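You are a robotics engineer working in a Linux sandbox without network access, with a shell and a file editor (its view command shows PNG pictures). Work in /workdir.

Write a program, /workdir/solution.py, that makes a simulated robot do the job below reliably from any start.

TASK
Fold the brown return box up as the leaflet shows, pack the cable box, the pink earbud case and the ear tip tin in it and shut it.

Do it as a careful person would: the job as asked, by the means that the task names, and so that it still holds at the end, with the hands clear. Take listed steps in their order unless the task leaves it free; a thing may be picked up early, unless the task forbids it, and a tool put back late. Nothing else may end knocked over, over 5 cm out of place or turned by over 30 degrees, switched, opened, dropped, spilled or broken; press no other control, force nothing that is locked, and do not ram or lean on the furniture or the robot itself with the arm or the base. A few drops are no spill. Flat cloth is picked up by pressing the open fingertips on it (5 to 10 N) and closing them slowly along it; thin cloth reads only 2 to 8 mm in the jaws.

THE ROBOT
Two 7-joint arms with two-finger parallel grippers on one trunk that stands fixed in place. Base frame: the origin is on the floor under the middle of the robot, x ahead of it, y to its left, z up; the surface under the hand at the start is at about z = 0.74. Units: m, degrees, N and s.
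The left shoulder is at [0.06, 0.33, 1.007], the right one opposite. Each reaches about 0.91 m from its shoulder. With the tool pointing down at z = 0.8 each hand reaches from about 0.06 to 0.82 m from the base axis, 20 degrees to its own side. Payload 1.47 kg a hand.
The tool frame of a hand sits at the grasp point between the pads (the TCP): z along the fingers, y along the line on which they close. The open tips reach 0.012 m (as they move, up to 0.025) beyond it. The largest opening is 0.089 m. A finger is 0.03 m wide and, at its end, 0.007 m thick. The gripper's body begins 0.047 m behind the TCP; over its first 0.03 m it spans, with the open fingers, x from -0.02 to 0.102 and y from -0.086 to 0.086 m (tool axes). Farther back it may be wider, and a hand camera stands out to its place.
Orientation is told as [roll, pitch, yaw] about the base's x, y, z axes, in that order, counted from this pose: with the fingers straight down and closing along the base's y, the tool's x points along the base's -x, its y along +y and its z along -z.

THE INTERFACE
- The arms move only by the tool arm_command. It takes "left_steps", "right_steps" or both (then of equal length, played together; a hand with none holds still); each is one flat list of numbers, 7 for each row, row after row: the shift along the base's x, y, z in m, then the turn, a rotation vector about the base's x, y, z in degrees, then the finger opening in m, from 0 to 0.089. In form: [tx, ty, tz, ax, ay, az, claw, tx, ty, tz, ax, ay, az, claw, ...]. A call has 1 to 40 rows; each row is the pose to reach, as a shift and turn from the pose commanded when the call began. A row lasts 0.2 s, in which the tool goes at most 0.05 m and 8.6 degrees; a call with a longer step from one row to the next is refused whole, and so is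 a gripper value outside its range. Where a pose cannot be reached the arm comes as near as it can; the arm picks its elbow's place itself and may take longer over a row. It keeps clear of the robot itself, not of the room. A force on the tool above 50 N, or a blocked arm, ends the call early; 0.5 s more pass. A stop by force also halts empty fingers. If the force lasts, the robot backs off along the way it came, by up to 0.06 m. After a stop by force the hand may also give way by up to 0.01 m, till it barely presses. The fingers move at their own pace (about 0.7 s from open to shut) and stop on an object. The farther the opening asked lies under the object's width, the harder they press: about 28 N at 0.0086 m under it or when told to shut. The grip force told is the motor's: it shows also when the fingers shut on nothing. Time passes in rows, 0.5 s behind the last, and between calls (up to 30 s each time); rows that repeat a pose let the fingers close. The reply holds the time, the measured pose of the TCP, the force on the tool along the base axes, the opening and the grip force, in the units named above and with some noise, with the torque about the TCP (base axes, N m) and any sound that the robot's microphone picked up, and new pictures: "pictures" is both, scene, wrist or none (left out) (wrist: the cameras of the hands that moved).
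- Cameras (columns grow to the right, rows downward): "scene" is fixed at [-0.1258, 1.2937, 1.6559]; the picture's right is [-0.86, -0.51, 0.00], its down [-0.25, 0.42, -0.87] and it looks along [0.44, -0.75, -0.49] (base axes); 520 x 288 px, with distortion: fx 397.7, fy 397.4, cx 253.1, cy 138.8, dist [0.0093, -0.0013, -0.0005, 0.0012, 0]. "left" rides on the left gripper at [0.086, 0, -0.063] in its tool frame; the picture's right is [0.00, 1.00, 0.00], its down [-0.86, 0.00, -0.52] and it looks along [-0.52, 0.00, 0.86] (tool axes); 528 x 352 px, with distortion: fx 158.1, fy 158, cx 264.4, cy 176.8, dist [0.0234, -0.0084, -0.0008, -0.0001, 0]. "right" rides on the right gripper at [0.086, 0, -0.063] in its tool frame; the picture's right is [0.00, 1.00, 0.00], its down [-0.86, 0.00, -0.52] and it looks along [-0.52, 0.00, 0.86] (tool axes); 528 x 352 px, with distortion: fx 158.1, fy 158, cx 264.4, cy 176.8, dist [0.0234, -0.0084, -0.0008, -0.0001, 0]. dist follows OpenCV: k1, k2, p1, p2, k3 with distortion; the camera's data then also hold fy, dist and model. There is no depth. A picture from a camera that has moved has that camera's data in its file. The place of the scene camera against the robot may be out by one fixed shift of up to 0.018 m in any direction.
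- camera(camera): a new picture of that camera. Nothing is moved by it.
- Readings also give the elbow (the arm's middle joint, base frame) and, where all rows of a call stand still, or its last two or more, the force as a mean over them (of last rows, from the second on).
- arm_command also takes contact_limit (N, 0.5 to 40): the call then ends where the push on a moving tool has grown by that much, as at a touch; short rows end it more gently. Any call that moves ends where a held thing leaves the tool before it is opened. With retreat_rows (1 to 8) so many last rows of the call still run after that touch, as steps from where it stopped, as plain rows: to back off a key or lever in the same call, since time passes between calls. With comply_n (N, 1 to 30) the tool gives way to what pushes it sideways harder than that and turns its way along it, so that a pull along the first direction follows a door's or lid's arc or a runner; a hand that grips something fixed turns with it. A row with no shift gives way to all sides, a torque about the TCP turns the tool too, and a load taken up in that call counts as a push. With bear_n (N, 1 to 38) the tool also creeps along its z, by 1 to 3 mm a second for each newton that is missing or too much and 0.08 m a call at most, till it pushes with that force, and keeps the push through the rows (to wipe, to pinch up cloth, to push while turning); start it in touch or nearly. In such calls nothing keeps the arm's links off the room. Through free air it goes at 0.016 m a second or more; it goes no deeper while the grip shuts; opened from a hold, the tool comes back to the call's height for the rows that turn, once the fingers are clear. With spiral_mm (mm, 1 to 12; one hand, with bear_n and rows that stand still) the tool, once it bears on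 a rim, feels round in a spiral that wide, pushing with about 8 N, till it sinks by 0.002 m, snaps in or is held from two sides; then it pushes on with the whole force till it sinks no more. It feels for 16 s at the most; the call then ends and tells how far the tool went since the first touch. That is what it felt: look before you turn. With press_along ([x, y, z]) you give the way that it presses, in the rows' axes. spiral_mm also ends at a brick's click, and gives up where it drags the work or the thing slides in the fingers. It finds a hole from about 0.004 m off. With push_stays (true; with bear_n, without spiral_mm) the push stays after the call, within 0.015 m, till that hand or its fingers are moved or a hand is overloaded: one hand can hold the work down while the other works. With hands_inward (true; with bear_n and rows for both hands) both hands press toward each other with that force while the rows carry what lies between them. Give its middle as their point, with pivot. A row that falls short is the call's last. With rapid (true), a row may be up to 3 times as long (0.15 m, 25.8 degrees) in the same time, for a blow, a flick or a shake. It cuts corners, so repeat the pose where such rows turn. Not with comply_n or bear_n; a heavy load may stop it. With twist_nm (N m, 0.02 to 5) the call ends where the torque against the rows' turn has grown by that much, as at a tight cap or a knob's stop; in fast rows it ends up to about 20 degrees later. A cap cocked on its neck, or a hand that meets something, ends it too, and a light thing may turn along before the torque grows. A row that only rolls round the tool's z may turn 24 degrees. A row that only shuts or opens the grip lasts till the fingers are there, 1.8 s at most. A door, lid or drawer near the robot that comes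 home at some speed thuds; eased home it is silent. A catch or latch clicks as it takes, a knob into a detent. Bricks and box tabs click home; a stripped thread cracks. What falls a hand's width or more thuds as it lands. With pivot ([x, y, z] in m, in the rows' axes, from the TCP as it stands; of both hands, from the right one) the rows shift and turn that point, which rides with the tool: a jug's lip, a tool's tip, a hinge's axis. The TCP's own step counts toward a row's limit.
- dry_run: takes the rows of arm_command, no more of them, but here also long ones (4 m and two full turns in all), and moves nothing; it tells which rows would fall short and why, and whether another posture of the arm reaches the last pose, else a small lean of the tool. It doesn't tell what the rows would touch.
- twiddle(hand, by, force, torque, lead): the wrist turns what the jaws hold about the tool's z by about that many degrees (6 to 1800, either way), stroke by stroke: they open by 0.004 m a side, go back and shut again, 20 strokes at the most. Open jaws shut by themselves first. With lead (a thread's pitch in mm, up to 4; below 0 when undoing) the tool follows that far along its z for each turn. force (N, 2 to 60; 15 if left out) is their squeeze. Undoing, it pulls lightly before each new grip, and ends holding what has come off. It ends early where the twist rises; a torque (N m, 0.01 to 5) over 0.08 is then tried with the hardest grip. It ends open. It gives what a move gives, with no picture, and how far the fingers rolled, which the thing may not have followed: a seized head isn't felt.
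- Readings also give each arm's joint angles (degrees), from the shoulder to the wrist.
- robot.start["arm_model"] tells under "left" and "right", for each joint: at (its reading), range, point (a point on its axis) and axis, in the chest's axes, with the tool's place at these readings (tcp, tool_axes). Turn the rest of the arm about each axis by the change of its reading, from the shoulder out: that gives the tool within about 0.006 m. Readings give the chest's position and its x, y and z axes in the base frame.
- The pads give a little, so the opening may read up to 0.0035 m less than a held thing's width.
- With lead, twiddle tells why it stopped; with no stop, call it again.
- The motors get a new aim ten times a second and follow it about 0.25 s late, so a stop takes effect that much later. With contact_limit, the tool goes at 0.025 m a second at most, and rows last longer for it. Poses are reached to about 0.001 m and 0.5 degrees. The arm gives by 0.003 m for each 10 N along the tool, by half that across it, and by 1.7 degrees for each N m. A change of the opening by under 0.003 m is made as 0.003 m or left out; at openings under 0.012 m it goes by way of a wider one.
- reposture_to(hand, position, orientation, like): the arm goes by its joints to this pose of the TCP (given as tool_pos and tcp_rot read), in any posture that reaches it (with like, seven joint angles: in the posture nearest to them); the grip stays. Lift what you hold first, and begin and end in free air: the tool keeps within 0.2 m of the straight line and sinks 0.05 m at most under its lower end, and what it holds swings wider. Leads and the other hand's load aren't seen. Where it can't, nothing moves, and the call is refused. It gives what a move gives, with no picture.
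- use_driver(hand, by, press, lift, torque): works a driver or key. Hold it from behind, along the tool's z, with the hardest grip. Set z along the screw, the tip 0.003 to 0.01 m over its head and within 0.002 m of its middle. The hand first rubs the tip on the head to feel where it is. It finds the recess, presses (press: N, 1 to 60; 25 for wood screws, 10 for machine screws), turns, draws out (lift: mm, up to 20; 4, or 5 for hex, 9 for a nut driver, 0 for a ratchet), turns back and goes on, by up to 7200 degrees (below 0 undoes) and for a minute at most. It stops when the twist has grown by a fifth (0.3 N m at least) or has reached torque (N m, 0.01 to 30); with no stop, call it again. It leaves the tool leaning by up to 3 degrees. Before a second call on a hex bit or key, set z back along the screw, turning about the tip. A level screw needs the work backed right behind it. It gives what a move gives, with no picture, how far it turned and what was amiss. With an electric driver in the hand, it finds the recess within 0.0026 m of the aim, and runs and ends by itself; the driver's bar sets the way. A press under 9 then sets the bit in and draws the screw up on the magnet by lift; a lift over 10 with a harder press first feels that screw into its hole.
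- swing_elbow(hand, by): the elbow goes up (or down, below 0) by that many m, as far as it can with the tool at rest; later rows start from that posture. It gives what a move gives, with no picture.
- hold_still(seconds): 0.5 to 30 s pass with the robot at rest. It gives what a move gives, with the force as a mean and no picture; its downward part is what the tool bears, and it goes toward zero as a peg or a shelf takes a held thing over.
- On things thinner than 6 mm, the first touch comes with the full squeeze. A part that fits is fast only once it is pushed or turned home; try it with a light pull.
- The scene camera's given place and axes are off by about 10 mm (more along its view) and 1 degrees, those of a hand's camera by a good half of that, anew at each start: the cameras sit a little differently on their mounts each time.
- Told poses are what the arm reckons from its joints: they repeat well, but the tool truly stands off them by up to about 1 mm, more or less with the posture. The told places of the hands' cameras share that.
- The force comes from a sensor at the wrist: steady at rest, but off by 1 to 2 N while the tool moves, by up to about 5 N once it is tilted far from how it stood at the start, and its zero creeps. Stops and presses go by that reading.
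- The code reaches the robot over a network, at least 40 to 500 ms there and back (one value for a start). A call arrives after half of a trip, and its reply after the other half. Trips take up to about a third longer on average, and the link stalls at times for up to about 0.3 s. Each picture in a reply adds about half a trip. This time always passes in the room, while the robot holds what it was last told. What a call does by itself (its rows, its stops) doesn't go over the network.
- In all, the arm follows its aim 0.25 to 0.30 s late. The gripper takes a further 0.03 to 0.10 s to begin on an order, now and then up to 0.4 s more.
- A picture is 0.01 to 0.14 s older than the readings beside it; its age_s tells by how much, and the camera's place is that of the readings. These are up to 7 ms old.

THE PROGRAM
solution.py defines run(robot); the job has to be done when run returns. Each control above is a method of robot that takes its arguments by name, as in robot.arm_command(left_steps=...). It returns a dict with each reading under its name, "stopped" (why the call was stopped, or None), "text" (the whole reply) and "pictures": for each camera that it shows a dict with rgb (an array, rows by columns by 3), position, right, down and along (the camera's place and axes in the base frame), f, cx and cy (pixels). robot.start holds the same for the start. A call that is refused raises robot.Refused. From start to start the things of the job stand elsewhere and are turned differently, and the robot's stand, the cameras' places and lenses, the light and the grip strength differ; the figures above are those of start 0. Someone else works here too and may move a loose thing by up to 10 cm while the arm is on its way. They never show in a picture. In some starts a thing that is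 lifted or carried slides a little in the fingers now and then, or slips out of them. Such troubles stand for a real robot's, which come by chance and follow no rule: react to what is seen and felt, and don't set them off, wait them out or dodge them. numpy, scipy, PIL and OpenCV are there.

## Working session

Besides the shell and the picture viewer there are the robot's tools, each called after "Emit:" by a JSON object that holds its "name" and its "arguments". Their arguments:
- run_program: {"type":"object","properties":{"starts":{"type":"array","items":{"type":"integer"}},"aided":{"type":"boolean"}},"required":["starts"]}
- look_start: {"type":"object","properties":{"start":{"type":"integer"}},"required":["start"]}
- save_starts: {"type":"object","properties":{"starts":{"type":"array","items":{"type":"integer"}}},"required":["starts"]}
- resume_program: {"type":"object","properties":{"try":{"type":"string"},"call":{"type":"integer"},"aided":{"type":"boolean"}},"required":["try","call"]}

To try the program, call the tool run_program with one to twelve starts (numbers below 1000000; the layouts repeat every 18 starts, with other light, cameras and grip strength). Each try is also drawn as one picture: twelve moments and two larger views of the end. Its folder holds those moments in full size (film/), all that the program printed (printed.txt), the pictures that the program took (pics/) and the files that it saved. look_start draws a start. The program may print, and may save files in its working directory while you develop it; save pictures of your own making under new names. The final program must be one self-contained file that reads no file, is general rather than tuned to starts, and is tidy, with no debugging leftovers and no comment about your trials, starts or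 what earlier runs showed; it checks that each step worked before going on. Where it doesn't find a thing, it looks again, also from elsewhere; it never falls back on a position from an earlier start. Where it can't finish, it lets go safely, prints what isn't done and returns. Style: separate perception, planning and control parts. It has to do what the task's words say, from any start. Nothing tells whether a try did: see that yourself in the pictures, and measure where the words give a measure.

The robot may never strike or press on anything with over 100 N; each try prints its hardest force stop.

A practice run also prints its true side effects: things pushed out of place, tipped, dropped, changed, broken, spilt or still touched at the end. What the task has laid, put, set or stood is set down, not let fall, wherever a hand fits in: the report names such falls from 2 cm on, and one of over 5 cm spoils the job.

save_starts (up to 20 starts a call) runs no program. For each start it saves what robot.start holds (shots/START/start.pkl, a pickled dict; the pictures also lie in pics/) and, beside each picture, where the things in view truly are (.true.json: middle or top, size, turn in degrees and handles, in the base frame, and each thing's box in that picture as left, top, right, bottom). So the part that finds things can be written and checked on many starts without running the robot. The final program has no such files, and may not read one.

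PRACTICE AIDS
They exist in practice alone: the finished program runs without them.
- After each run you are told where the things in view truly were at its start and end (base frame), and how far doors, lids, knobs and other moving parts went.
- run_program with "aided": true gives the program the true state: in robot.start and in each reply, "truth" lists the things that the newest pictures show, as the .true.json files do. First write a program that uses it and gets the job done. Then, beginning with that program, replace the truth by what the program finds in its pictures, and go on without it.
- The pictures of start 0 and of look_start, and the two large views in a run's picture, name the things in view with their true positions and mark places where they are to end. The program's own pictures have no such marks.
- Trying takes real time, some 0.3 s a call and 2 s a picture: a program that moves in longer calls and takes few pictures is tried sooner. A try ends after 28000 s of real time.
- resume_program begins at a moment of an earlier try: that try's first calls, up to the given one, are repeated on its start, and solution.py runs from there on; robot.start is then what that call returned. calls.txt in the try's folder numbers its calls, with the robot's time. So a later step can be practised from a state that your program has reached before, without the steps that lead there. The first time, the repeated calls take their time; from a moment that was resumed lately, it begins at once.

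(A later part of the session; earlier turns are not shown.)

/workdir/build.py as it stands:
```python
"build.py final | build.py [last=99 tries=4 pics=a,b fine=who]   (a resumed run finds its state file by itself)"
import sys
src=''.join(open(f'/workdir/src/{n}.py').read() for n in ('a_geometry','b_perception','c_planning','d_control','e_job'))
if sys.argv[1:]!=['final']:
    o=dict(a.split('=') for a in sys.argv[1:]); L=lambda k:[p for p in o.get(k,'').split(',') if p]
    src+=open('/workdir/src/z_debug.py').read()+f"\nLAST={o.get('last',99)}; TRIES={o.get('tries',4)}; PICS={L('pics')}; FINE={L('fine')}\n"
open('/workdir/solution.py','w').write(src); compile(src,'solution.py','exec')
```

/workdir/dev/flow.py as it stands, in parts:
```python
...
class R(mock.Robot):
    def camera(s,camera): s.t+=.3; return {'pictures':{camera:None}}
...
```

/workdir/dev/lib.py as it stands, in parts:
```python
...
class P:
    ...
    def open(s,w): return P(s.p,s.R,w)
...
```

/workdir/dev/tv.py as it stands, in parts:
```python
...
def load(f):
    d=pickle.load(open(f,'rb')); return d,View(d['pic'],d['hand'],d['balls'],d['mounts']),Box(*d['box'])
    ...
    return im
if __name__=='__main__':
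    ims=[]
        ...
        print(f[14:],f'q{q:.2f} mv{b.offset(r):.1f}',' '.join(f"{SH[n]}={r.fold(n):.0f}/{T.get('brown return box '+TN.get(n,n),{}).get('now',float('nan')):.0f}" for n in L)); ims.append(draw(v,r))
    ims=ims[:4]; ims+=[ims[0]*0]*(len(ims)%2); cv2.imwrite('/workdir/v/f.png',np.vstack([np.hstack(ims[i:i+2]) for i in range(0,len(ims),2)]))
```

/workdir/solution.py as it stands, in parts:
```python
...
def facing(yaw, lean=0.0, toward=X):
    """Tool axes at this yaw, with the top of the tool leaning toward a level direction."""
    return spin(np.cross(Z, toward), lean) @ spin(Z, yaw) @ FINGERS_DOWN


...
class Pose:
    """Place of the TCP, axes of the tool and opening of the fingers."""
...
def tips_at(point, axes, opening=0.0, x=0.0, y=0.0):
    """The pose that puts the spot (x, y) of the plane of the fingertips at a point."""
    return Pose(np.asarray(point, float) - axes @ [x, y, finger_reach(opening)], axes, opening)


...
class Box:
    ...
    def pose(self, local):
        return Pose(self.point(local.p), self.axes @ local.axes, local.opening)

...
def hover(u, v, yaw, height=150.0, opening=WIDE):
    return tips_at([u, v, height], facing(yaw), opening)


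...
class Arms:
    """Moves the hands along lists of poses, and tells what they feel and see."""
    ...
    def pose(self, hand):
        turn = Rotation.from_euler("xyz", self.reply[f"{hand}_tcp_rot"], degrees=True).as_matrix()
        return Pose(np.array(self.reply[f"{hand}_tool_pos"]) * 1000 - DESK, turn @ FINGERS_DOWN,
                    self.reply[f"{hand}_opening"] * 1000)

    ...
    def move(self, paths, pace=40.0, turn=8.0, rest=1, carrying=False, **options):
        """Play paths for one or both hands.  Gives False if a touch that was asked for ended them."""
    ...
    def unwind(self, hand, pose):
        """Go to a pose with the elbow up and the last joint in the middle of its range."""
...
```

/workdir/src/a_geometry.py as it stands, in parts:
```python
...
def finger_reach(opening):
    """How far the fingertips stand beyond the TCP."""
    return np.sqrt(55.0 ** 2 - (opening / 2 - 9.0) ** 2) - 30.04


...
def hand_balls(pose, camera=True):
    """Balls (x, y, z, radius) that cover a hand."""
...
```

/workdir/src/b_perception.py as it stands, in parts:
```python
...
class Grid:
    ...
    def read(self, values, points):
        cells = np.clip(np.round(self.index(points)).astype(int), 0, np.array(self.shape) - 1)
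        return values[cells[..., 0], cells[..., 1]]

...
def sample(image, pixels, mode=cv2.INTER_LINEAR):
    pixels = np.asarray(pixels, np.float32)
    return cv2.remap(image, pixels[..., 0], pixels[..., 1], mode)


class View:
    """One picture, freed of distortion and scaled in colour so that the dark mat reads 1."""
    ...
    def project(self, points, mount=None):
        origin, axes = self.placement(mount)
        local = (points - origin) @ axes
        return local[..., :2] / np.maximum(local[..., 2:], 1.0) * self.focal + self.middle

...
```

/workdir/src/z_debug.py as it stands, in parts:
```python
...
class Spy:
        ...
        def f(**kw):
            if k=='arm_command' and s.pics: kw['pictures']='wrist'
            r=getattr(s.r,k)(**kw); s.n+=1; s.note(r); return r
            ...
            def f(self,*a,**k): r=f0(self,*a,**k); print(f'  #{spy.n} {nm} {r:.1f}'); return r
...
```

Emit:
{"name": "run_program", "arguments": {"starts": [11,0,12,4], "aided": true}}

```text
start 11: the program ran to its end; ended at 760 s after 328 calls; force stops 0; side effects: none; picture: runs/046_start11/film.png
truly, at the start (base frame, m): brown return box middle [0.384, -0.099, 0.741], turned -98.0 degrees; cable box middle [0.27, -0.309, 0.749], turned -34.0 degrees; brown return box inside top [0.386, -0.099, 0.743], turned -98.0 degrees; pink earbud case middle [0.278, 0.164, 0.751], turned 30.0 degrees; ear tip tin middle [0.354, -0.307, 0.748], turned 15.0 degrees; brown return box left back ear middle [0.486, 0.004, 0.741], turned to 0.0 degrees (shut 90.0, open 0.0); brown return box left lid wing middle [0.569, -0.019, 0.741], turned to 0.0 degrees (shut 90.0, open 0.0); brown return box left side middle [0.401, 0.017, 0.741], turned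 to 0.0 degrees (shut 90.0, open 0.0); brown return box back wall middle [0.47, -0.111, 0.741], turned to -0.0 degrees (shut 90.0, open 0.0); brown return box lid middle [0.551, -0.123, 0.741], turned to -0.0 degrees (shut 90.0, open 0.0); brown return box lid flap middle [0.627, -0.134, 0.741], turned to 0.0 degrees (shut 90.0, open 0.0); brown return box left front ear middle [0.314, 0.029, 0.741], turned to -0.0 degrees (shut 90.0, open 0.0); brown return box right lid wing middle [0.539, -0.227, 0.741], turned to 0.0 degrees (shut 90.0, open 0.0); brown return box front wall middle [0.298, -0.086, 0.741], turned to -0.0 degrees (shut 90.0, open 0.0); brown return box right back ear middle [0.453, -0.226, 0.741], turned to 0.0 degrees (shut 90.0, open 0.0); repaired phone middle [0.601, 0.252, 0.783], turned -90.0 degrees
truly, at the end (base frame, m): brown return box inside top [0.466, 0.014, 0.743], turned 179.0 degrees; green wide plug middle [0.43, 0.31, 0.744], turned -90.0 degrees; green narrow plug middle [0.429, 0.258, 0.744], turned -90.0 degrees; blue narrow plug middle [0.429, 0.376, 0.744], turned -90.0 degrees; green lead middle [0.319, 0.284, 0.742]; blue wide plug middle [0.43, 0.428, 0.744], turned -90.0 degrees; repaired phone middle [0.601, 0.336, 0.783], turned -90.0 degrees; repaired phone middle [0.601, 0.252, 0.783], turned -90.0 degrees; blue lead middle [0.32, 0.402, 0.742]; repaired phone middle [0.601, 0.42, 0.783], turned -90.0 degrees; brown return box wall top middle [0.466, 0.075, 0.792], turned to 82.4 degrees (shut 90.0, open 0.0); brown return box back wall middle [0.465, -0.047, 0.767], turned to 87.4 degrees (shut 90.0, open 0.0); brown return box front wall middle [0.466, 0.078, 0.767], turned to 89.5 degrees (shut 90.0, open 0.0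); brown return box inner wall middle [0.466, 0.071, 0.768], turned to 96.7 degrees (shut 90.0, open 0.0); brown return box lid flap middle [0.466, 0.066, 0.772], turned to 87.5 degrees (shut 90.0, open 0.0); brown return box lid middle [0.465, 0.009, 0.792], turned to 92.2 degrees (shut 90.0, open 0.0)
truly, parts that move: brown return box left back ear turns from 90 (shut) to 0 (open) degrees: 0 at the start, -72.1 to 159.7 on the way, 89.5 at the end; brown return box left lid wing turns from 90 (shut) to 0 (open) degrees: 0 at the start, 0 to 162.9 on the way, 94.5 at the end; brown return box left side turns from 90 (shut) to 0 (open) degrees: 0 at the start, 0 to 158.9 on the way, 91.4 at the end; brown return box back wall turns from 90 (shut) to 0 (open) degrees: -0 at the start, -1.2 to 90.5 on the way, 87.4 at the end; brown return box lid turns from 90 (shut) to 0 (open) degrees: -0 at the start, -0.4 to 92.2 on the way, 92.2 at the end; brown return box lid flap turns from 90 (shut) to 0 (open) degrees: 0 at the start, 0 to 107.2 on the way, 87.5 at the end; brown return box left front ear turns from 90 (shut) to 0 (open) degrees: -0 at the start, -72.1 to 158.4 on the way, 89.6 at the end; brown return box right lid wing turns from 90 (shut) to 0 (open) degrees: 0 at the start, 0 to 163.2 on the way, 94.6 at the end

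start 0: the program ran to its end; ended at 600 s after 273 calls; force stops 0; side effects: return box is still touched; picture: runs/046_start0/film.png
truly, at the start (base frame, m): brown return box middle [0.584, 0.054, 0.741], turned -83.0 degrees; cable box middle [0.682, -0.189, 0.749], turned -42.0 degrees; brown return box inside top [0.585, 0.054, 0.743], turned -83.0 degrees; pink earbud case middle [0.472, 0.31, 0.751], turned 129.0 degrees; ear tip tin middle [0.434, -0.07, 0.748], turned -87.0 degrees; brown return box right front ear middle [0.51, -0.071, 0.741], turned to 0.0 degrees (shut 90.0, open 0.0); brown return box right side middle [0.597, -0.062, 0.741], turned to 0.0 degrees (shut 90.0, open 0.0); brown return box left front ear middle [0.483, 0.16, 0.741], turned to -0.0 degrees (shut 90.0, open 0.0); brown return box wall top middle [0.469, 0.041, 0.741], turned to -0.0 degrees (shut 90.0, open 0.0); brown return box front wall middle [0.497, 0.044, 0.741], turned to -0.0 degrees (shut 90.0, open 0.0); brown return box inner wall middle [0.441, 0.038, 0.741], turned to -0.0 degrees (shut 90.0, open 0.0); brown return box right back ear middle [0.682, -0.052, 0.742], turned to 0.0 degrees (shut 90.0, open 0.0); brown return box left side middle [0.57, 0.17, 0.741], turned to 0.0 degrees (shut 90.0, open 0.0); green lead middle [0.469, 0.434, 0.742]; brown return box back wall middle [0.67, 0.064, 0.741], turned to -0.0 degrees (shut 90.0, open 0.0); brown return box right lid wing middle [0.766, -0.031, 0.742], turned to 0.0 degrees (shut 90.0, open 0.0)
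truly, at the end (base frame, m): brown return box middle [0.509, 0.014, 0.741], turned 180.0 degrees; brown return box inside top [0.509, 0.012, 0.743], turned 180.0 degrees; pink earbud case middle [0.472, 0.31, 0.751], turned 129.0 degrees; ear tip tin middle [0.433, -0.3, 0.748], turned -86.0 degrees; brown return box front wall middle [0.509, 0.1, 0.748], turned to 14.1 degrees (shut 90.0, open 0.0); brown return box back wall middle [0.509, -0.073, 0.741], turned to 0.2 degrees (shut 90.0, open 0.0); brown return box inner wall middle [0.509, 0.118, 0.781], turned to 64.1 degrees (shut 90.0, open 0.0); brown return box wall top middle [0.509, 0.126, 0.756], turned to 36.2 degrees (shut 90.0, open 0.0); brown return box right back ear middle [0.446, -0.044, 0.766], turned to 91.1 degrees (shut 90.0, open 0.0); brown return box right front ear middle [0.447, 0.071, 0.766], turned to 92.7 degrees (shut 90.0, open 0.0); brown return box left front ear middle [0.57, 0.071, 0.766], turned to 91.1 degrees (shut 90.0, open 0.0); brown return box left back ear middle [0.571, -0.044, 0.766], turned to 91.7 degrees (shut 90.0, open 0.0); brown return box right side middle [0.418, 0.014, 0.767], turned to 91.5 degrees (shut 90.0, open 0.0); brown return box left side middle [0.6, 0.014, 0.767], turned to 91.5 degrees (shut 90.0, open 0.0); brown return box lid middle [0.509, -0.154, 0.742], turned to -0.1 degrees (shut 90.0, open 0.0); brown return box right lid wing middle [0.403, -0.157, 0.742], turned to 0.0 degrees (shut 90.0, open 0.0)
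truly, parts that move: brown return box right front ear turns from 90 (shut) to 0 (open) degrees: 0 at the start, -70.3 to 160.1 on the way, 92.7 at the end; brown return box right side turns from 90 (shut) to 0 (open) degrees: 0 at the start, 0 to 158.3 on the way, 91.5 at the end; brown return box left front ear turns from 90 (shut) to 0 (open) degrees: -0 at the start, -71.5 to 158.6 on the way, 91.1 at the end; brown return box wall top turns from 90 (shut) to 0 (open) degrees: -0 at the start, -0 to 70.3 on the way, 36.2 at the end; brown return box front wall turns from 90 (shut) to 0 (open) degrees: -0 at the start, -0.1 to 90 on the way, 14.1 at the end; brown return box inner wall turns from 90 (shut) to 0 (open) degrees: -0 at the start, -0 to 113.7 on the way, 64.1 at the end; brown return box right back ear turns from 90 (shut) to 0 (open) degrees: 0 at the start, -70.3 to 159.3 on the way, 91.1 at the end; brown return box left side turns from 90 (shut) to 0 (open) degrees: 0 at the start, 0 to 158.7 on the way, 91.5 at the end

start 12: the program ran to its end; ended at 181 s after 87 calls; force stops 0; side effects: none; picture: runs/046_start12/film.png
truly, at the start (base frame, m): brown return box middle [0.469, -0.068, 0.741], turned -62.0 degrees; cable box middle [0.553, -0.308, 0.749], turned -105.0 degrees; brown return box inside top [0.471, -0.067, 0.743], turned -62.0 degrees; pink earbud case middle [0.41, 0.196, 0.751], turned 74.0 degrees; ear tip tin middle [0.385, -0.311, 0.748], turned -47.0 degrees; brown return box left side middle [0.415, 0.035, 0.741], turned to 0.0 degrees (shut 90.0, open 0.0); brown return box left front ear middle [0.337, -0.006, 0.741], turned to -0.0 degrees (shut 90.0, open 0.0); brown return box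 left back ear middle [0.491, 0.076, 0.741], turned to 0.0 degrees (shut 90.0, open 0.0); brown return box right front ear middle [0.446, -0.212, 0.741], turned to -0.0 degrees (shut 90.0, open 0.0); brown return box inner wall middle [0.343, -0.135, 0.741], turned to -0.0 degrees (shut 90.0, open 0.0); brown return box wall top middle [0.367, -0.122, 0.741], turned to -0.0 degrees (shut 90.0, open 0.0); brown return box front wall middle [0.392, -0.108, 0.741], turned to -0.0 degrees (shut 90.0, open 0.0); brown return box right side middle [0.524, -0.171, 0.741], turned to 0.0 degrees (shut 90.0, open 0.0); brown return box back wall middle [0.546, -0.027, 0.741], turned to -0.0 degrees (shut 90.0, open 0.0); brown return box left lid wing middle [0.571, 0.105, 0.741], turned to 0.0 degrees (shut 90.0, open 0.0); brown return box lid middle [0.618, 0.011, 0.741], turned to -0.0 degrees (shut 90.0, open 0.0)
truly, at the end (base frame, m): brown return box middle [0.469, -0.067, 0.742], turned -62.0 degrees; cable box middle [0.553, -0.308, 0.749], turned -105.0 degrees; brown return box inside top [0.47, -0.066, 0.743], turned -62.0 degrees; pink earbud case middle [0.565, 0.239, 0.751], turned 74.0 degrees; ear tip tin middle [0.385, -0.311, 0.748], turned -47.0 degrees; brown return box right side middle [0.514, -0.151, 0.766], turned to 82.2 degrees (shut 90.0, open 0.0); brown return box front wall middle [0.392, -0.108, 0.742], turned to 0.2 degrees (shut 90.0, open 0.0); brown return box back wall middle [0.545, -0.026, 0.742], turned to 0.0 degrees (shut 90.0, open 0.0); brown return box right back ear middle [0.592, -0.128, 0.764], turned to -38.3 degrees (shut 90.0, open 0.0); brown return box right front ear middle [0.45, -0.204, 0.764], turned to -36.7 degrees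 (shut 90.0, open 0.0); brown return box wall top middle [0.367, -0.121, 0.742], turned to -0.0 degrees (shut 90.0, open 0.0); brown return box inner wall middle [0.343, -0.135, 0.742], turned to -0.0 degrees (shut 90.0, open 0.0); brown return box left side middle [0.413, 0.036, 0.742], turned to 0.1 degrees (shut 90.0, open 0.0); brown return box left back ear middle [0.49, 0.076, 0.742], turned to 0.1 degrees (shut 90.0, open 0.0); brown return box lid middle [0.617, 0.013, 0.742], turned to -0.0 degrees (shut 90.0, open 0.0); brown return box left front ear middle [0.336, -0.006, 0.742], turned to 0.0 degrees (shut 90.0, open 0.0)
truly, parts that move: brown return box left side turns from 90 (shut) to 0 (open) degrees: 0 at the start, 0 to 0.1 on the way, 0.1 at the end; brown return box left front ear turns from 90 (shut) to 0 (open) degrees: -0 at the start, -0 to -0 on the way, 0 at the end; brown return box left back ear turns from 90 (shut) to 0 (open) degrees: 0 at the start, 0 to 0.1 on the way, 0.1 at the end; brown return box right front ear turns from 90 (shut) to 0 (open) degrees: -0 at the start, -70 to -0 on the way, -36.7 at the end; brown return box inner wall turns from 90 (shut) to 0 (open) degrees: -0 at the start, -0 to -0 on the way, -0 at the end; brown return box wall top turns from 90 (shut) to 0 (open) degrees: -0 at the start, -0 to -0 on the way, -0 at the end; brown return box front wall turns from 90 (shut) to 0 (open) degrees: -0 at the start, -0 to 0.2 on the way, 0.2 at the end; brown return box right side turns from 90 (shut) to 0 (open) degrees: 0 at the start, 0 to 158.2 on the way, 82.2 at the end

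start 4: the program ran to its end; ended at 252 s after 114 calls; force stops 0; side effects: return box right side is still touched; picture: runs/046_start4/film.png
truly, at the start (base frame, m): brown return box middle [0.539, -0.29, 0.741], turned 173.0 degrees; cable box middle [0.299, -0.355, 0.749], turned -95.0 degrees; brown return box inside top [0.539, -0.292, 0.743], turned 173.0 degrees; pink earbud case middle [0.302, -0.034, 0.751], turned 0.0 degrees; ear tip tin middle [0.35, -0.214, 0.748], turned 44.0 degrees; brown return box right lid wing middle [0.414, -0.448, 0.741], turned to 0.0 degrees (shut 90.0, open 0.0); brown return box right front ear middle [0.434, -0.189, 0.741], turned to -0.0 degrees (shut 90.0, open 0.0); brown return box right back ear middle [0.413, -0.362, 0.741], turned to 0.0 degrees (shut 90.0, open 0.0); brown return box inner wall middle [0.556, -0.148, 0.741], turned to 0.0 degrees (shut 90.0, open 0.0); brown return box wall top middle [0.553, -0.176, 0.741], turned to 0.0 degrees (shut 90.0, open 0.0); brown return box front wall middle [0.549, -0.204, 0.741], turned to -0.0 degrees (shut 90.0, open 0.0); brown return box right side middle [0.423, -0.276, 0.741], turned to -0.0 degrees (shut 90.0, open 0.0); brown return box lid middle [0.519, -0.457, 0.741], turned to -0.0 degrees (shut 90.0, open 0.0); brown return box lid flap middle [0.51, -0.534, 0.741], turned to -0.0 degrees (shut 90.0, open 0.0); brown return box back wall middle [0.529, -0.376, 0.741], turned to -0.0 degrees (shut 90.0, open 0.0); brown return box left front ear middle [0.665, -0.217, 0.741], turned to -0.0 degrees (shut 90.0, open 0.0)
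truly, at the end (base frame, m): brown return box middle [0.451, -0.002, 0.741], turned -150.0 degrees; cable box middle [0.299, -0.355, 0.749], turned -95.0 degrees; brown return box inside top [0.452, -0.003, 0.743], turned -150.0 degrees; pink earbud case middle [0.301, -0.525, 0.751], turned 0.0 degrees; ear tip tin middle [0.381, -0.557, 0.748], turned 43.0 degrees; brown return box right side middle [0.373, -0.047, 0.767], turned to 93.5 degrees (shut 90.0, open 0.0); brown return box front wall middle [0.408, 0.074, 0.742], turned to 0.1 degrees (shut 90.0, open 0.0); brown return box back wall middle [0.494, -0.077, 0.742], turned to 0.0 degrees (shut 90.0, open 0.0); brown return box right front ear middle [0.316, 0.013, 0.768], turned to -42.5 degrees (shut 90.0, open 0.0); brown return box right back ear middle [0.396, -0.124, 0.768], turned to -42.5 degrees (shut 90.0, open 0.0); brown return box wall top middle [0.393, 0.098, 0.742], turned to -0.0 degrees (shut 90.0, open 0.0); brown return box inner wall middle [0.379, 0.122, 0.742], turned to -0.0 degrees (shut 90.0, open 0.0); brown return box left side middle [0.552, 0.057, 0.742], turned to 0.1 degrees (shut 90.0, open 0.0); brown return box left back ear middle [0.595, -0.018, 0.742], turned to 0.1 degrees (shut 90.0, open 0.0); brown return box left front ear middle [0.508, 0.132, 0.742], turned to 0.1 degrees (shut 90.0, open 0.0); brown return box lid middle [0.535, -0.147, 0.742], turned to -0.0 degrees (shut 90.0, open 0.0)
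truly, parts that move: brown return box right lid wing turns from 90 (shut) to 0 (open) degrees: 0 at the start, 0 to 0.1 on the way, 0.1 at the end; brown return box right front ear turns from 90 (shut) to 0 (open) degrees: -0 at the start, -75.6 to 0.1 on the way, -42.5 at the end; brown return box right back ear turns from 90 (shut) to 0 (open) degrees: 0 at the start, -75.6 to 0 on the way, -42.5 at the end; brown return box inner wall turns from 90 (shut) to 0 (open) degrees: 0 at the start, 0 to 0 on the way, -0 at the end; brown return box wall top turns from 90 (shut) to 0 (open) degrees: 0 at the start, 0 to 0 on the way, -0 at the end; brown return box front wall turns from 90 (shut) to 0 (open) degrees: -0 at the start, -0 to 0.2 on the way, 0.1 at the end; brown return box right side turns from 90 (shut) to 0 (open) degrees: -0 at the start, -0 to 160 on the way, 93.5 at the end; brown return box lid turns from 90 (shut) to 0 (open) degrees: -0 at the start, -0 to -0 on the way, -0 at the end
```

```bash
cd /workdir; cp -r src /workdir/src_046; cat runs/046_start11/out.txt | grep -a -v -E "survey|put:|pick:" | cut -c1-150 | awk '/^\[6\]/{f=1} f||/^\[|: [a-z]/'
```

```text
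[0] find the box and the things call 0 t=0 cpu=0 None
[1] raise the right side call 10 t=17 cpu=7 (383,-97,352)
[2] raise the left side call 47 t=101 cpu=10 (384,-98,352)
raise the left side: the hand met something on its way down
[3] lay the box crosswise call 90 t=191 cpu=16 (382,-97,352)
[4] fold the back ears in call 107 t=225 cpu=19 (463,-7,-90)
[5] fold the front ears in call 126 t=280 cpu=23 (465,-4,-90)
[6] raise the front wall call 147 t=336 cpu=27 (465,-2,-90)
  #149 see L q0.79 mv0.5 err(-4,1,0) fw=1 iw=-0 wt=-1 | 
  #151 raise_front_wall:328 L F(1,4,0) LS=92 
  #154 raise_front_wall:328 L e(0,-3,-1) F(-1,-6,3) RS=92 
  #158 feel_desk 0.7
  #160 curl_edge:235 L e(-6,0,0) F(-10,0,2)  
  #161 curl_edge:238 L e(-6,1,1) F(-9,1,4) WT=27 IW=17 
  #162 curl_edge:240 WT=10 IW=4 
  #163 raise_front_wall:332 FW=10 WT=16 IW=8 
  #164 raise_front_wall:334 FW=88 WT=10 IW=4 
  #165 raise_front_wall:335 FW=42 
  #168 see L q0.82 mv4.9 err(-1,0,-1) fw=43 iw=8 wt=5 | 
[7] lock the inner wall call 168 t=392 cpu=30 (465,-6,-91)
  #171 lock_inner_wall:347 L e(1,2,3) FW=90 WT=98 IW=53 stopped in row 39 (left hand): the held thing left the tool; the commanded pose is now the mea
  #172 lock_inner_wall:347 L e(1,2,3)  
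  #173 pinch_walls:366 L F(5,4,-3) WT=70 IW=108 
  #174 pinch_walls:368 L F(6,5,-6) w9.6 IW=109 
  #175 lock_inner_wall:350 WT=77 IW=102 
  #178 lock_inner_wall:355 L e(1,-1,5) F(-1,-4,11) WT=81 IW=98 heard: click, click 
  #182 travel R e(4,-7,-15)  
  #184 see R q0.81 mv2.7 err(-2,-1,0) fw=91 iw=98 wt=61 | 
[8] crease the back wall call 184 t=429 cpu=31 (463,-5,-90)
  #186 see R q0.87 mv0.6 err(-2,-1,0) bw=0 tip=-4 | 
  #189 grip_front_wall:379 R w9.2  
  #190 swing_tray:385 R F(0,5,2) w9.2 WT=82 BW=90 
  #192 swing_tray:385 R w9.2 BW=40 
  #193 let_tray_go:388 LB=90 RB=92 
  #196 see R q0.91 mv0.7 err(-1,-1,0) bw=-0 tip=38 | 
[9] fold the left wing call 196 t=456 cpu=33 (463,-6,-90)
  #200 see R q0.87 mv2.4 err(-3,0,0) lw=1 | 
  #203 press L e(-2,-1,-3) F(-2,-2,32)  
  #205 see R q0.87 mv0.8 err(-3,1,0) lw=1 | 
  #208 feel_desk 1.4
  #209 curl_edge:230 R e(1,3,0) F(0,7,0)  
  #210 curl_edge:235 R e(1,6,3) F(-1,12,0) w46.5 LW=3 
  #211 curl_edge:238 R e(1,6,4) F(0,11,4) w45.9 LW=38 
  #212 curl_edge:240 LW=16 
  #213 fold_panel:252 LW=49 
  #214 fold_panel:254 LW=163 
  #218 fold_panel:258 LW=95 
  #221 see R q0.84 mv1.1 err(-3,1,-1) lw=90 | 
[10] fold the right wing call 221 t=512 cpu=36 (465,-4,-91)
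  #223 see R q0.54 mv2.6 err(-1,2,-1) rw=-1 | 
  #226 feel_desk 0.6
  #227 curl_edge:230 R e(0,-2,0) F(1,-5,3)  
  #228 curl_edge:235 R e(0,-6,-1) F(0,-11,4) w46.9  
  #229 curl_edge:238 R e(0,-4,-1) F(-1,-8,3) w45.9 RW=40 
  #230 curl_edge:240 R e(0,3,4) J(-28,-13,52,171,-43,-2,159) RW=18 right hand out of reach, approached as far as the arm can: row 7 (row 7: the arm wo
  #231 fold_panel:252 R J(-17,-13,39,169,-43,1,157) RW=48 
  #232 fold_panel:254 R J(-3,2,22,156,-27,12,136) RW=163 
  #234 make_up R J(-3,2,22,156,-27,12,136)  
  #236 fold_panel:258 RW=95 
  #239 see R q0.53 mv1.2 err(-2,1,-1) rw=90 | 
[11] fold the flap call 239 t=554 cpu=39 (466,-5,-91)
  #241 see R q0.75 mv3.3 err(-3,-1,0) fl=-3 | 
  #244 feel_desk 1.0
  #245 curl_edge:230 R e(4,1,0) F(9,1,3)  
  #246 curl_edge:235 R e(7,1,0) F(13,1,1) w45.9  
  #247 curl_edge:238 R e(4,2,0) F(9,3,1) FL=38 
  #248 curl_edge:240 FL=16 
  #249 fold_panel:252 R e(2,0,-1) F(6,1,-1) LID=2 FL=42 
  #250 fold_panel:254 R F(4,1,-1) LID=1 FL=107 
  #252 make_up R F(4,1,-1)  
  #254 fold_panel:258 FL=60 
  #257 see R q0.78 mv3.5 err(-7,-1,0) fl=55 | 
[12] raise the back wall call 257 t=594 cpu=41 (465,0,-90)
  #259 travel L e(-8,-7,-25)  
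  #262 see R q0.73 mv14.0 err(-2,-3,-1) bw=32 tip=-6 | 
[13] pack the cable box call 262 t=604 cpu=42 (463,13,-91)
  #265 pick cable box (268,-310,146) err(-2,-1,0)
  #271 set_down 0.4
  #276 see R q0.72 mv1.3 err(-1,-2,-1) bw=35 | 
[14] pack the earbud case call 276 t=636 cpu=45 (464,12,-91)
  #279 pick earbud case (277,166,30) err(-1,2,0)
  #285 set_down -0.2
  #290 see L q0.77 mv3.3 err(-3,0,-1) bw=38 | 
[15] pack the ear tip tin call 290 t=671 cpu=46 (466,14,-91)
  #293 pick ear tip tin (361,-323,135) err(-1,1,0)
  #299 set_down -0.1
  #304 see R q0.68 mv3.7 err(-1,-3,-1) bw=34 | 
[16] shut the lid call 304 t=701 cpu=48 (463,12,-91)
  #307 see L q0.78 mv3.7 err(-3,0,-1) bw=40 | 
  #311 shut_lid:510 L e(0,1,3) F(-1,0,6)  
  #312 shut_lid:512 L e(-1,1,3) F(-2,0,6) BW=90 LID=34 
  #313 shut_lid:513 L e(-2,2,6) F(-3,-2,10) LID=32 
  #314 shut_lid:514 L e(-2,2,6) F(-3,-2,10) LID=63 
  #316 shut_lid:516 RB=90 BW=85 LID=72 FL=101 
  #317 shut_lid:517 LID=77 FL=94 
  #319 shut_lid:519 BW=87 LID=92 FL=88 
  #323 see L q0.87 mv6.7 err(-4,3,0) bw=85 lid=89 | 
DONE t=760
```

```bash
cd /workdir; for s in 12 4; do echo == $s; cat runs/046_start$s/out.txt | grep -a -v -E "survey|put:|pick:|travel|withdraw" | cut -c1-130 | awk '/^\[2\]/{f=1} f'; done; echo == 0;  cat runs/046_start0/out.txt | grep -a -v -E "survey|put:|pick:|travel|withdraw" | cut -c1-130 | awk '/^\[6\]/{f=1} f||/^\[|: [a-z]/' | head -60
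```

```text
== 12
[2] raise the left side call 47 t=106 cpu=10 (468,-69,28)
  #53 see L q0.97 mv1.2 err(-1,-1,0) ls=2 | 
  #55 press R e(1,-1,5)  touch
raise the left side: the hand met something on its way down
  #63 see L q0.93 mv1.4 err(-1,-1,0)  | RS=82
  #63 see R q0.92 mv1.1 err(-1,0,0)  | 
  #69 see L q0.91 mv0.8 err(-1,-1,0) ls=1 | 
  #71 press R e(0,0,5)  touch
raise the left side: the hand met something on its way down
  #79 see L q0.93 mv1.3 err(-1,-1,1)  | 
  #79 see R q0.91 mv1.8 err(-1,0,0)  | 
  #85 see L q0.91 mv0.9 err(-1,-1,0) ls=1 | 
  #87 press R e(0,0,4)  touch
raise the left side: the hand met something on its way down
FAILED raise the left side
== 4
[2] raise the left side call 59 t=138 cpu=10 (537,-289,263)
  #64 see R q0.91 mv5.2 err(-1,-3,-1) rb=-41 rf=-46 rs=86 | 
  #72 set_down -0.0
  #76 see R q0.89 mv3.1 err(-2,-2,0) rb=-41 rf=-45 rs=90 | RS=90
  #80 see L q0.95 mv4.7 err(-1,3,0) ls=6 | 
  #81 press R J(14,15,20,139,-59,8,151)  
  #82 press R e(0,-1,6) J(18,18,16,138,-65,7,157)  touch
raise the left side: the hand met something on its way down
  #90 see L q0.99 mv2.8 err(-4,3,-1)  | 
  #90 see R q0.96 mv4.0 err(-2,0,0)  | 
  #96 see L q0.96 mv2.8 err(-1,3,0) ls=6 | 
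  #97 press R J(11,16,24,139,-59,9,151)  
  #98 press R e(-1,2,4) J(14,19,20,137,-66,8,157)  touch
raise the left side: the hand met something on its way down
  #106 see L q1.00 mv2.8 err(-4,3,-1)  | 
  #106 see R q0.96 mv3.9 err(-2,0,0)  | 
  #112 see L q0.88 mv2.5 err(-1,3,0) ls=7 | 
  #113 press R J(7,16,28,139,-62,10,153)  
  #114 press R e(-1,2,6) J(10,19,25,137,-68,10,158)  touch
raise the left side: the hand met something on its way down
FAILED raise the left side
== 0
[0] find the box and the things call 0 t=0 cpu=0 None
[1] raise the right side call 10 t=17 cpu=8 (580,55,7)
[2] raise the left side call 59 t=126 cpu=11 (581,54,7)
raise the left side: the hand met something on its way down
[3] lay the box crosswise call 102 t=215 cpu=17 (581,51,7)
[4] fold the back ears in call 119 t=249 cpu=19 (513,18,-90)
[5] fold the front ears in call 138 t=305 cpu=23 (512,16,-90)
[6] raise the front wall call 159 t=363 cpu=27 (511,19,-90)
  #161 see L q0.78 mv0.9 err(-2,0,0) fw=1 iw=0 wt=0 | 
  #163 raise_front_wall:328 L e(0,3,0) F(1,4,0) LS=92 
  #166 raise_front_wall:328 L F(0,-3,0) RS=92 
  #170 feel_desk 1.2
  #171 curl_edge:230 L e(-3,1,0) F(-5,1,1)  
  #172 curl_edge:235 L e(-6,1,0) F(-10,1,2) w46.0  
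  #173 curl_edge:238 L e(-5,2,2) F(-10,0,5) w46.0 WT=28 IW=17 
  #174 curl_edge:240 WT=10 IW=4 
  #175 raise_front_wall:332 FW=10 WT=17 IW=8 
  #176 raise_front_wall:334 FW=89 WT=11 IW=4 
  #177 raise_front_wall:335 FW=43 
  #180 see L q0.82 mv3.4 err(0,-1,0) fw=43 iw=10 wt=5 | 
[7] lock the inner wall call 180 t=417 cpu=30 (511,16,-90)
  #183 lock_inner_wall:347 L e(0,2,4) F(-3,1,6) FW=90 WT=70 IW=80 
  #184 pinch_walls:366 LF=90 RF=90 IW=108 
  #185 pinch_walls:368 L F(-2,2,-4) w9.2 IW=111 
  #186 lock_inner_wall:350 L e(2,0,2) FW=88 WT=60 IW=98 
  #187 lock_inner_wall:351 FW=45 WT=41 IW=62 
  #188 lock_inner_wall:354 WT=46 IW=74 
  #189 lock_inner_wall:355 L e(1,0,5) F(-2,-5,12) IW=77 
  #190 lock_inner_wall:356 FW=47 WT=44 IW=69 
  #191 lock_inner_wall:354 FW=49 IW=72 
  #192 lock_inner_wall:355 L e(1,1,7) F(-3,-4,12) LF=91 RF=91 WT=47 IW=76 
  #193 lock_inner_wall:356 WT=44 IW=68 
  #194 lock_inner_wall:354 FW=51 IW=72 
  #195 lock_inner_wall:355 L e(1,0,7) F(-3,-4,14) RF=92 WT=47 IW=76 
  #196 lock_inner_wall:356 WT=44 IW=68 
  #200 see R q0.87 mv2.3 err(1,0,0) fw=49 iw=35 wt=41 | WT=39 IW=59
lock the inner wall: the inner wall stands at 35 degrees only
  #207 see L q0.86 mv2.9 err(0,-1,0)  | 
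  #207 see R q0.58 mv9.7 err(10,-2,0)  | 
  #213 see L q0.82 mv2.2 err(-2,-2,0) fw=53 iw=34 wt=59 | 
  #216 press R e(1,-2,-5) F(-1,1,31)  
  #218 see L q0.83 mv2.0 err(0,-2,0) fw=50 iw=37 wt=57 | 
  #221 lock_inner_wall:347 FW=3 WT=60 IW=105 
  #222 pinch_walls:366 FW=5 IW=112 
  #223 pinch_walls:368 FW=8 IW=110 
  #224 pinch_walls:368 IW=108 
  #225 pinch_walls:368 FW=10 IW=106 
  #226 pinch_walls:368 IW=104 
  #227 pinch_walls:366 FW=3 WT=58 IW=113 
  #228 pinch_walls:368 FW=8 IW=112 
  #229 pinch_walls:368 IW=109 
  #230 pinch_walls:368 FW=10 IW=107 
  #231 pinch_walls:368 IW=105 
  #232 pinch_walls:366 FW=2 IW=114 
  #233 pinch_walls:368 FW=9 
  #234 pinch_walls:368 IW=110 
  #235 pinch_walls:368 FW=10 IW=108 
  #236 pinch_walls:368 IW=106 
lock the inner wall: the inner wall does not close on the ears
  #244 see L q0.62 mv1.6 err(0,-1,0)  | 
```

```bash
cd /workdir; python3 build.py final; cat >> solution.py <<'E'
import pickle
def run(robot):
    a=Arms(robot); out=[]
    a.unwind('left',hover(480,260,90,250)); a.unwind('right',hover(500,-200,180,290))
    a.move({'left':[tips_at([620,100,160],facing(90,45,Y)),tips_at([620,-40,130],facing(90,90,Y))]})
    a.move({'right':[hover(545,30,180,300)]})
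    for yaw,ws in ((90,(0,22,44,89)),(180,(0,))):
        for w in ws:
            a.move({'left':[Pose(np.array([620.,-16,130]),facing(yaw,90,Y),w)]},rest=4)
            p=a.pose('left'); pic=robot.camera(camera='right')['pictures']['right']; out.append((p.p,p.axes,p.opening,{**pic,'rgb':np.asarray(pic['rgb'])}))
    pickle.dump(out,open('hand.pkl','wb'))
E
```

```text
(no output)
```

Emit:
{"name": "run_program", "arguments": {"starts": [0], "aided": true}}

```text
start 0: the program ran to its end; ended at 25 s after 16 calls; force stops 0; side effects: none; picture: runs/047_start0/film.png
truly, at the start (base frame, m): brown return box middle [0.584, 0.054, 0.741], turned -83.0 degrees; cable box middle [0.682, -0.189, 0.749], turned -42.0 degrees; brown return box inside top [0.585, 0.054, 0.743], turned -83.0 degrees; pink earbud case middle [0.472, 0.31, 0.751], turned 129.0 degrees; ear tip tin middle [0.434, -0.07, 0.748], turned -87.0 degrees; brown return box right front ear middle [0.51, -0.071, 0.741], turned to 0.0 degrees (shut 90.0, open 0.0); brown return box right side middle [0.597, -0.062, 0.741], turned to 0.0 degrees (shut 90.0, open 0.0); brown return box left front ear middle [0.483, 0.16, 0.741], turned to -0.0 degrees (shut 90.0, open 0.0); brown return box wall top middle [0.469, 0.041, 0.741], turned to -0.0 degrees (shut 90.0, open 0.0); brown return box front wall middle [0.497, 0.044, 0.741], turned to -0.0 degrees (shut 90.0, open 0.0); brown return box inner wall middle [0.441, 0.038, 0.741], turned to -0.0 degrees (shut 90.0, open 0.0); brown return box right back ear middle [0.682, -0.052, 0.742], turned to 0.0 degrees (shut 90.0, open 0.0); brown return box left side middle [0.57, 0.17, 0.741], turned to 0.0 degrees (shut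 90.0, open 0.0); green lead middle [0.469, 0.434, 0.742]; brown return box back wall middle [0.67, 0.064, 0.741], turned to -0.0 degrees (shut 90.0, open 0.0); brown return box right lid wing middle [0.766, -0.031, 0.742], turned to 0.0 degrees (shut 90.0, open 0.0)
truly, at the end (base frame, m): brown return box middle [0.584, 0.054, 0.741], turned -83.0 degrees; cable box middle [0.682, -0.189, 0.749], turned -42.0 degrees; brown return box inside top [0.585, 0.054, 0.743], turned -83.0 degrees; pink earbud case middle [0.472, 0.31, 0.751], turned 129.0 degrees; ear tip tin middle [0.434, -0.07, 0.748], turned -87.0 degrees; brown return box right side middle [0.597, -0.062, 0.741], turned to 0.0 degrees (shut 90.0, open 0.0); brown return box right back ear middle [0.682, -0.052, 0.742], turned to 0.0 degrees (shut 90.0, open 0.0); brown return box back wall middle [0.67, 0.064, 0.741], turned to -0.0 degrees (shut 90.0, open 0.0); brown return box right front ear middle [0.51, -0.071, 0.741], turned to 0.0 degrees (shut 90.0, open 0.0); brown return box front wall middle [0.497, 0.044, 0.741], turned to -0.0 degrees (shut 90.0, open 0.0); brown return box right lid wing middle [0.766, -0.031, 0.742], turned to 0.0 degrees (shut 90.0, open 0.0); brown return box lid middle [0.751, 0.073, 0.742], turned to 0.0 degrees (shut 90.0, open 0.0); brown return box wall top middle [0.469, 0.041, 0.741], turned to -0.0 degrees (shut 90.0, open 0.0); brown return box inner wall middle [0.441, 0.038, 0.741], turned to -0.0 degrees (shut 90.0, open 0.0); brown return box left side middle [0.57, 0.17, 0.741], turned to 0.0 degrees (shut 90.0, open 0.0); brown return box left back ear middle [0.656, 0.18, 0.741], turned to 0.0 degrees (shut 90.0, open 0.0)
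truly, parts that move: brown return box right front ear turns from 90 (shut) to 0 (open) degrees: 0 at the start, 0 to 0 on the way, 0 at the end; brown return box right side turns from 90 (shut) to 0 (open) degrees: 0 at the start, 0 to 0 on the way, 0 at the end; brown return box left front ear turns from 90 (shut) to 0 (open) degrees: -0 at the start, -0 to -0 on the way, -0 at the end; brown return box wall top turns from 90 (shut) to 0 (open) degrees: -0 at the start, -0 to -0 on the way, -0 at the end; brown return box front wall turns from 90 (shut) to 0 (open) degrees: -0 at the start, -0 to -0 on the way, -0 at the end; brown return box inner wall turns from 90 (shut) to 0 (open) degrees: -0 at the start, -0 to -0 on the way, -0 at the end; brown return box right back ear turns from 90 (shut) to 0 (open) degrees: 0 at the start, 0 to 0 on the way, 0 at the end; brown return box left side turns from 90 (shut) to 0 (open) degrees: 0 at the start, 0 to 0 on the way, 0 at the end
```

```bash
cd /workdir; cat > dev/th.py <<'E'
import sys; exec(open('/workdir/dev/tv.py').read().split("if __name__")[0])
D=pickle.load(open('/workdir/runs/047_start0/hand.pkl','rb')); M=pickle.load(open('/workdir/runs/046_start0/state_02.pkl','rb'))['mounts']; ims=[]; S=2.4
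for k in (0,2,3,4):
    p,A,w,pic=D[k]; v=View(pic,'right',np.array([[0,0,-999,1.]]),M); ax=1 if k<4 else 0
    a=np.arange(-110,125,1/S); h=np.arange(-5,265,1/S); tip=finger_reach(w)
    P=p+a[:,None,None]*A[:,ax]+(tip-h)[None,:,None]*A[:,2]
    im=np.clip(sample(v.image,v.project(P))**.7*95,0,255).astype(np.uint8)[...,::-1].copy()
    for t in range(0,261,20): cv2.line(im,(int((t+5)*S),0),(int((t+5)*S),12),(0,255,0),1); cv2.putText(im,str(t),(int((t+5)*S)-8,24),0,.35,(0,255,0),1)
    for t in range(-100,121,20):
        cv2.putText(im,str(t),(0,int((t+110)*S)+4),0,.35,(0,255,0),1)
        for s in range(0,261,20): cv2.circle(im,(int((s+5)*S),int((t+110)*S)),1,(0,255,0),-1)
    for b in hand_balls(Pose(np.zeros(3),np.eye(3),w)):
        cv2.circle(im,(int((tip-b[2]+5)*S),int((b[ax]+110)*S)),int(b[3]*S),(0,0,255),1)
    cv2.putText(im,f'w={w:.0f}',(560,550),0,.6,(255,255,0),1); ims.append(im)
cv2.imwrite('/workdir/v/f.png',np.vstack([np.hstack(ims[:2]),np.hstack(ims[2:])]))
E
python3 dev/th.py
```

```text
(no output)
```

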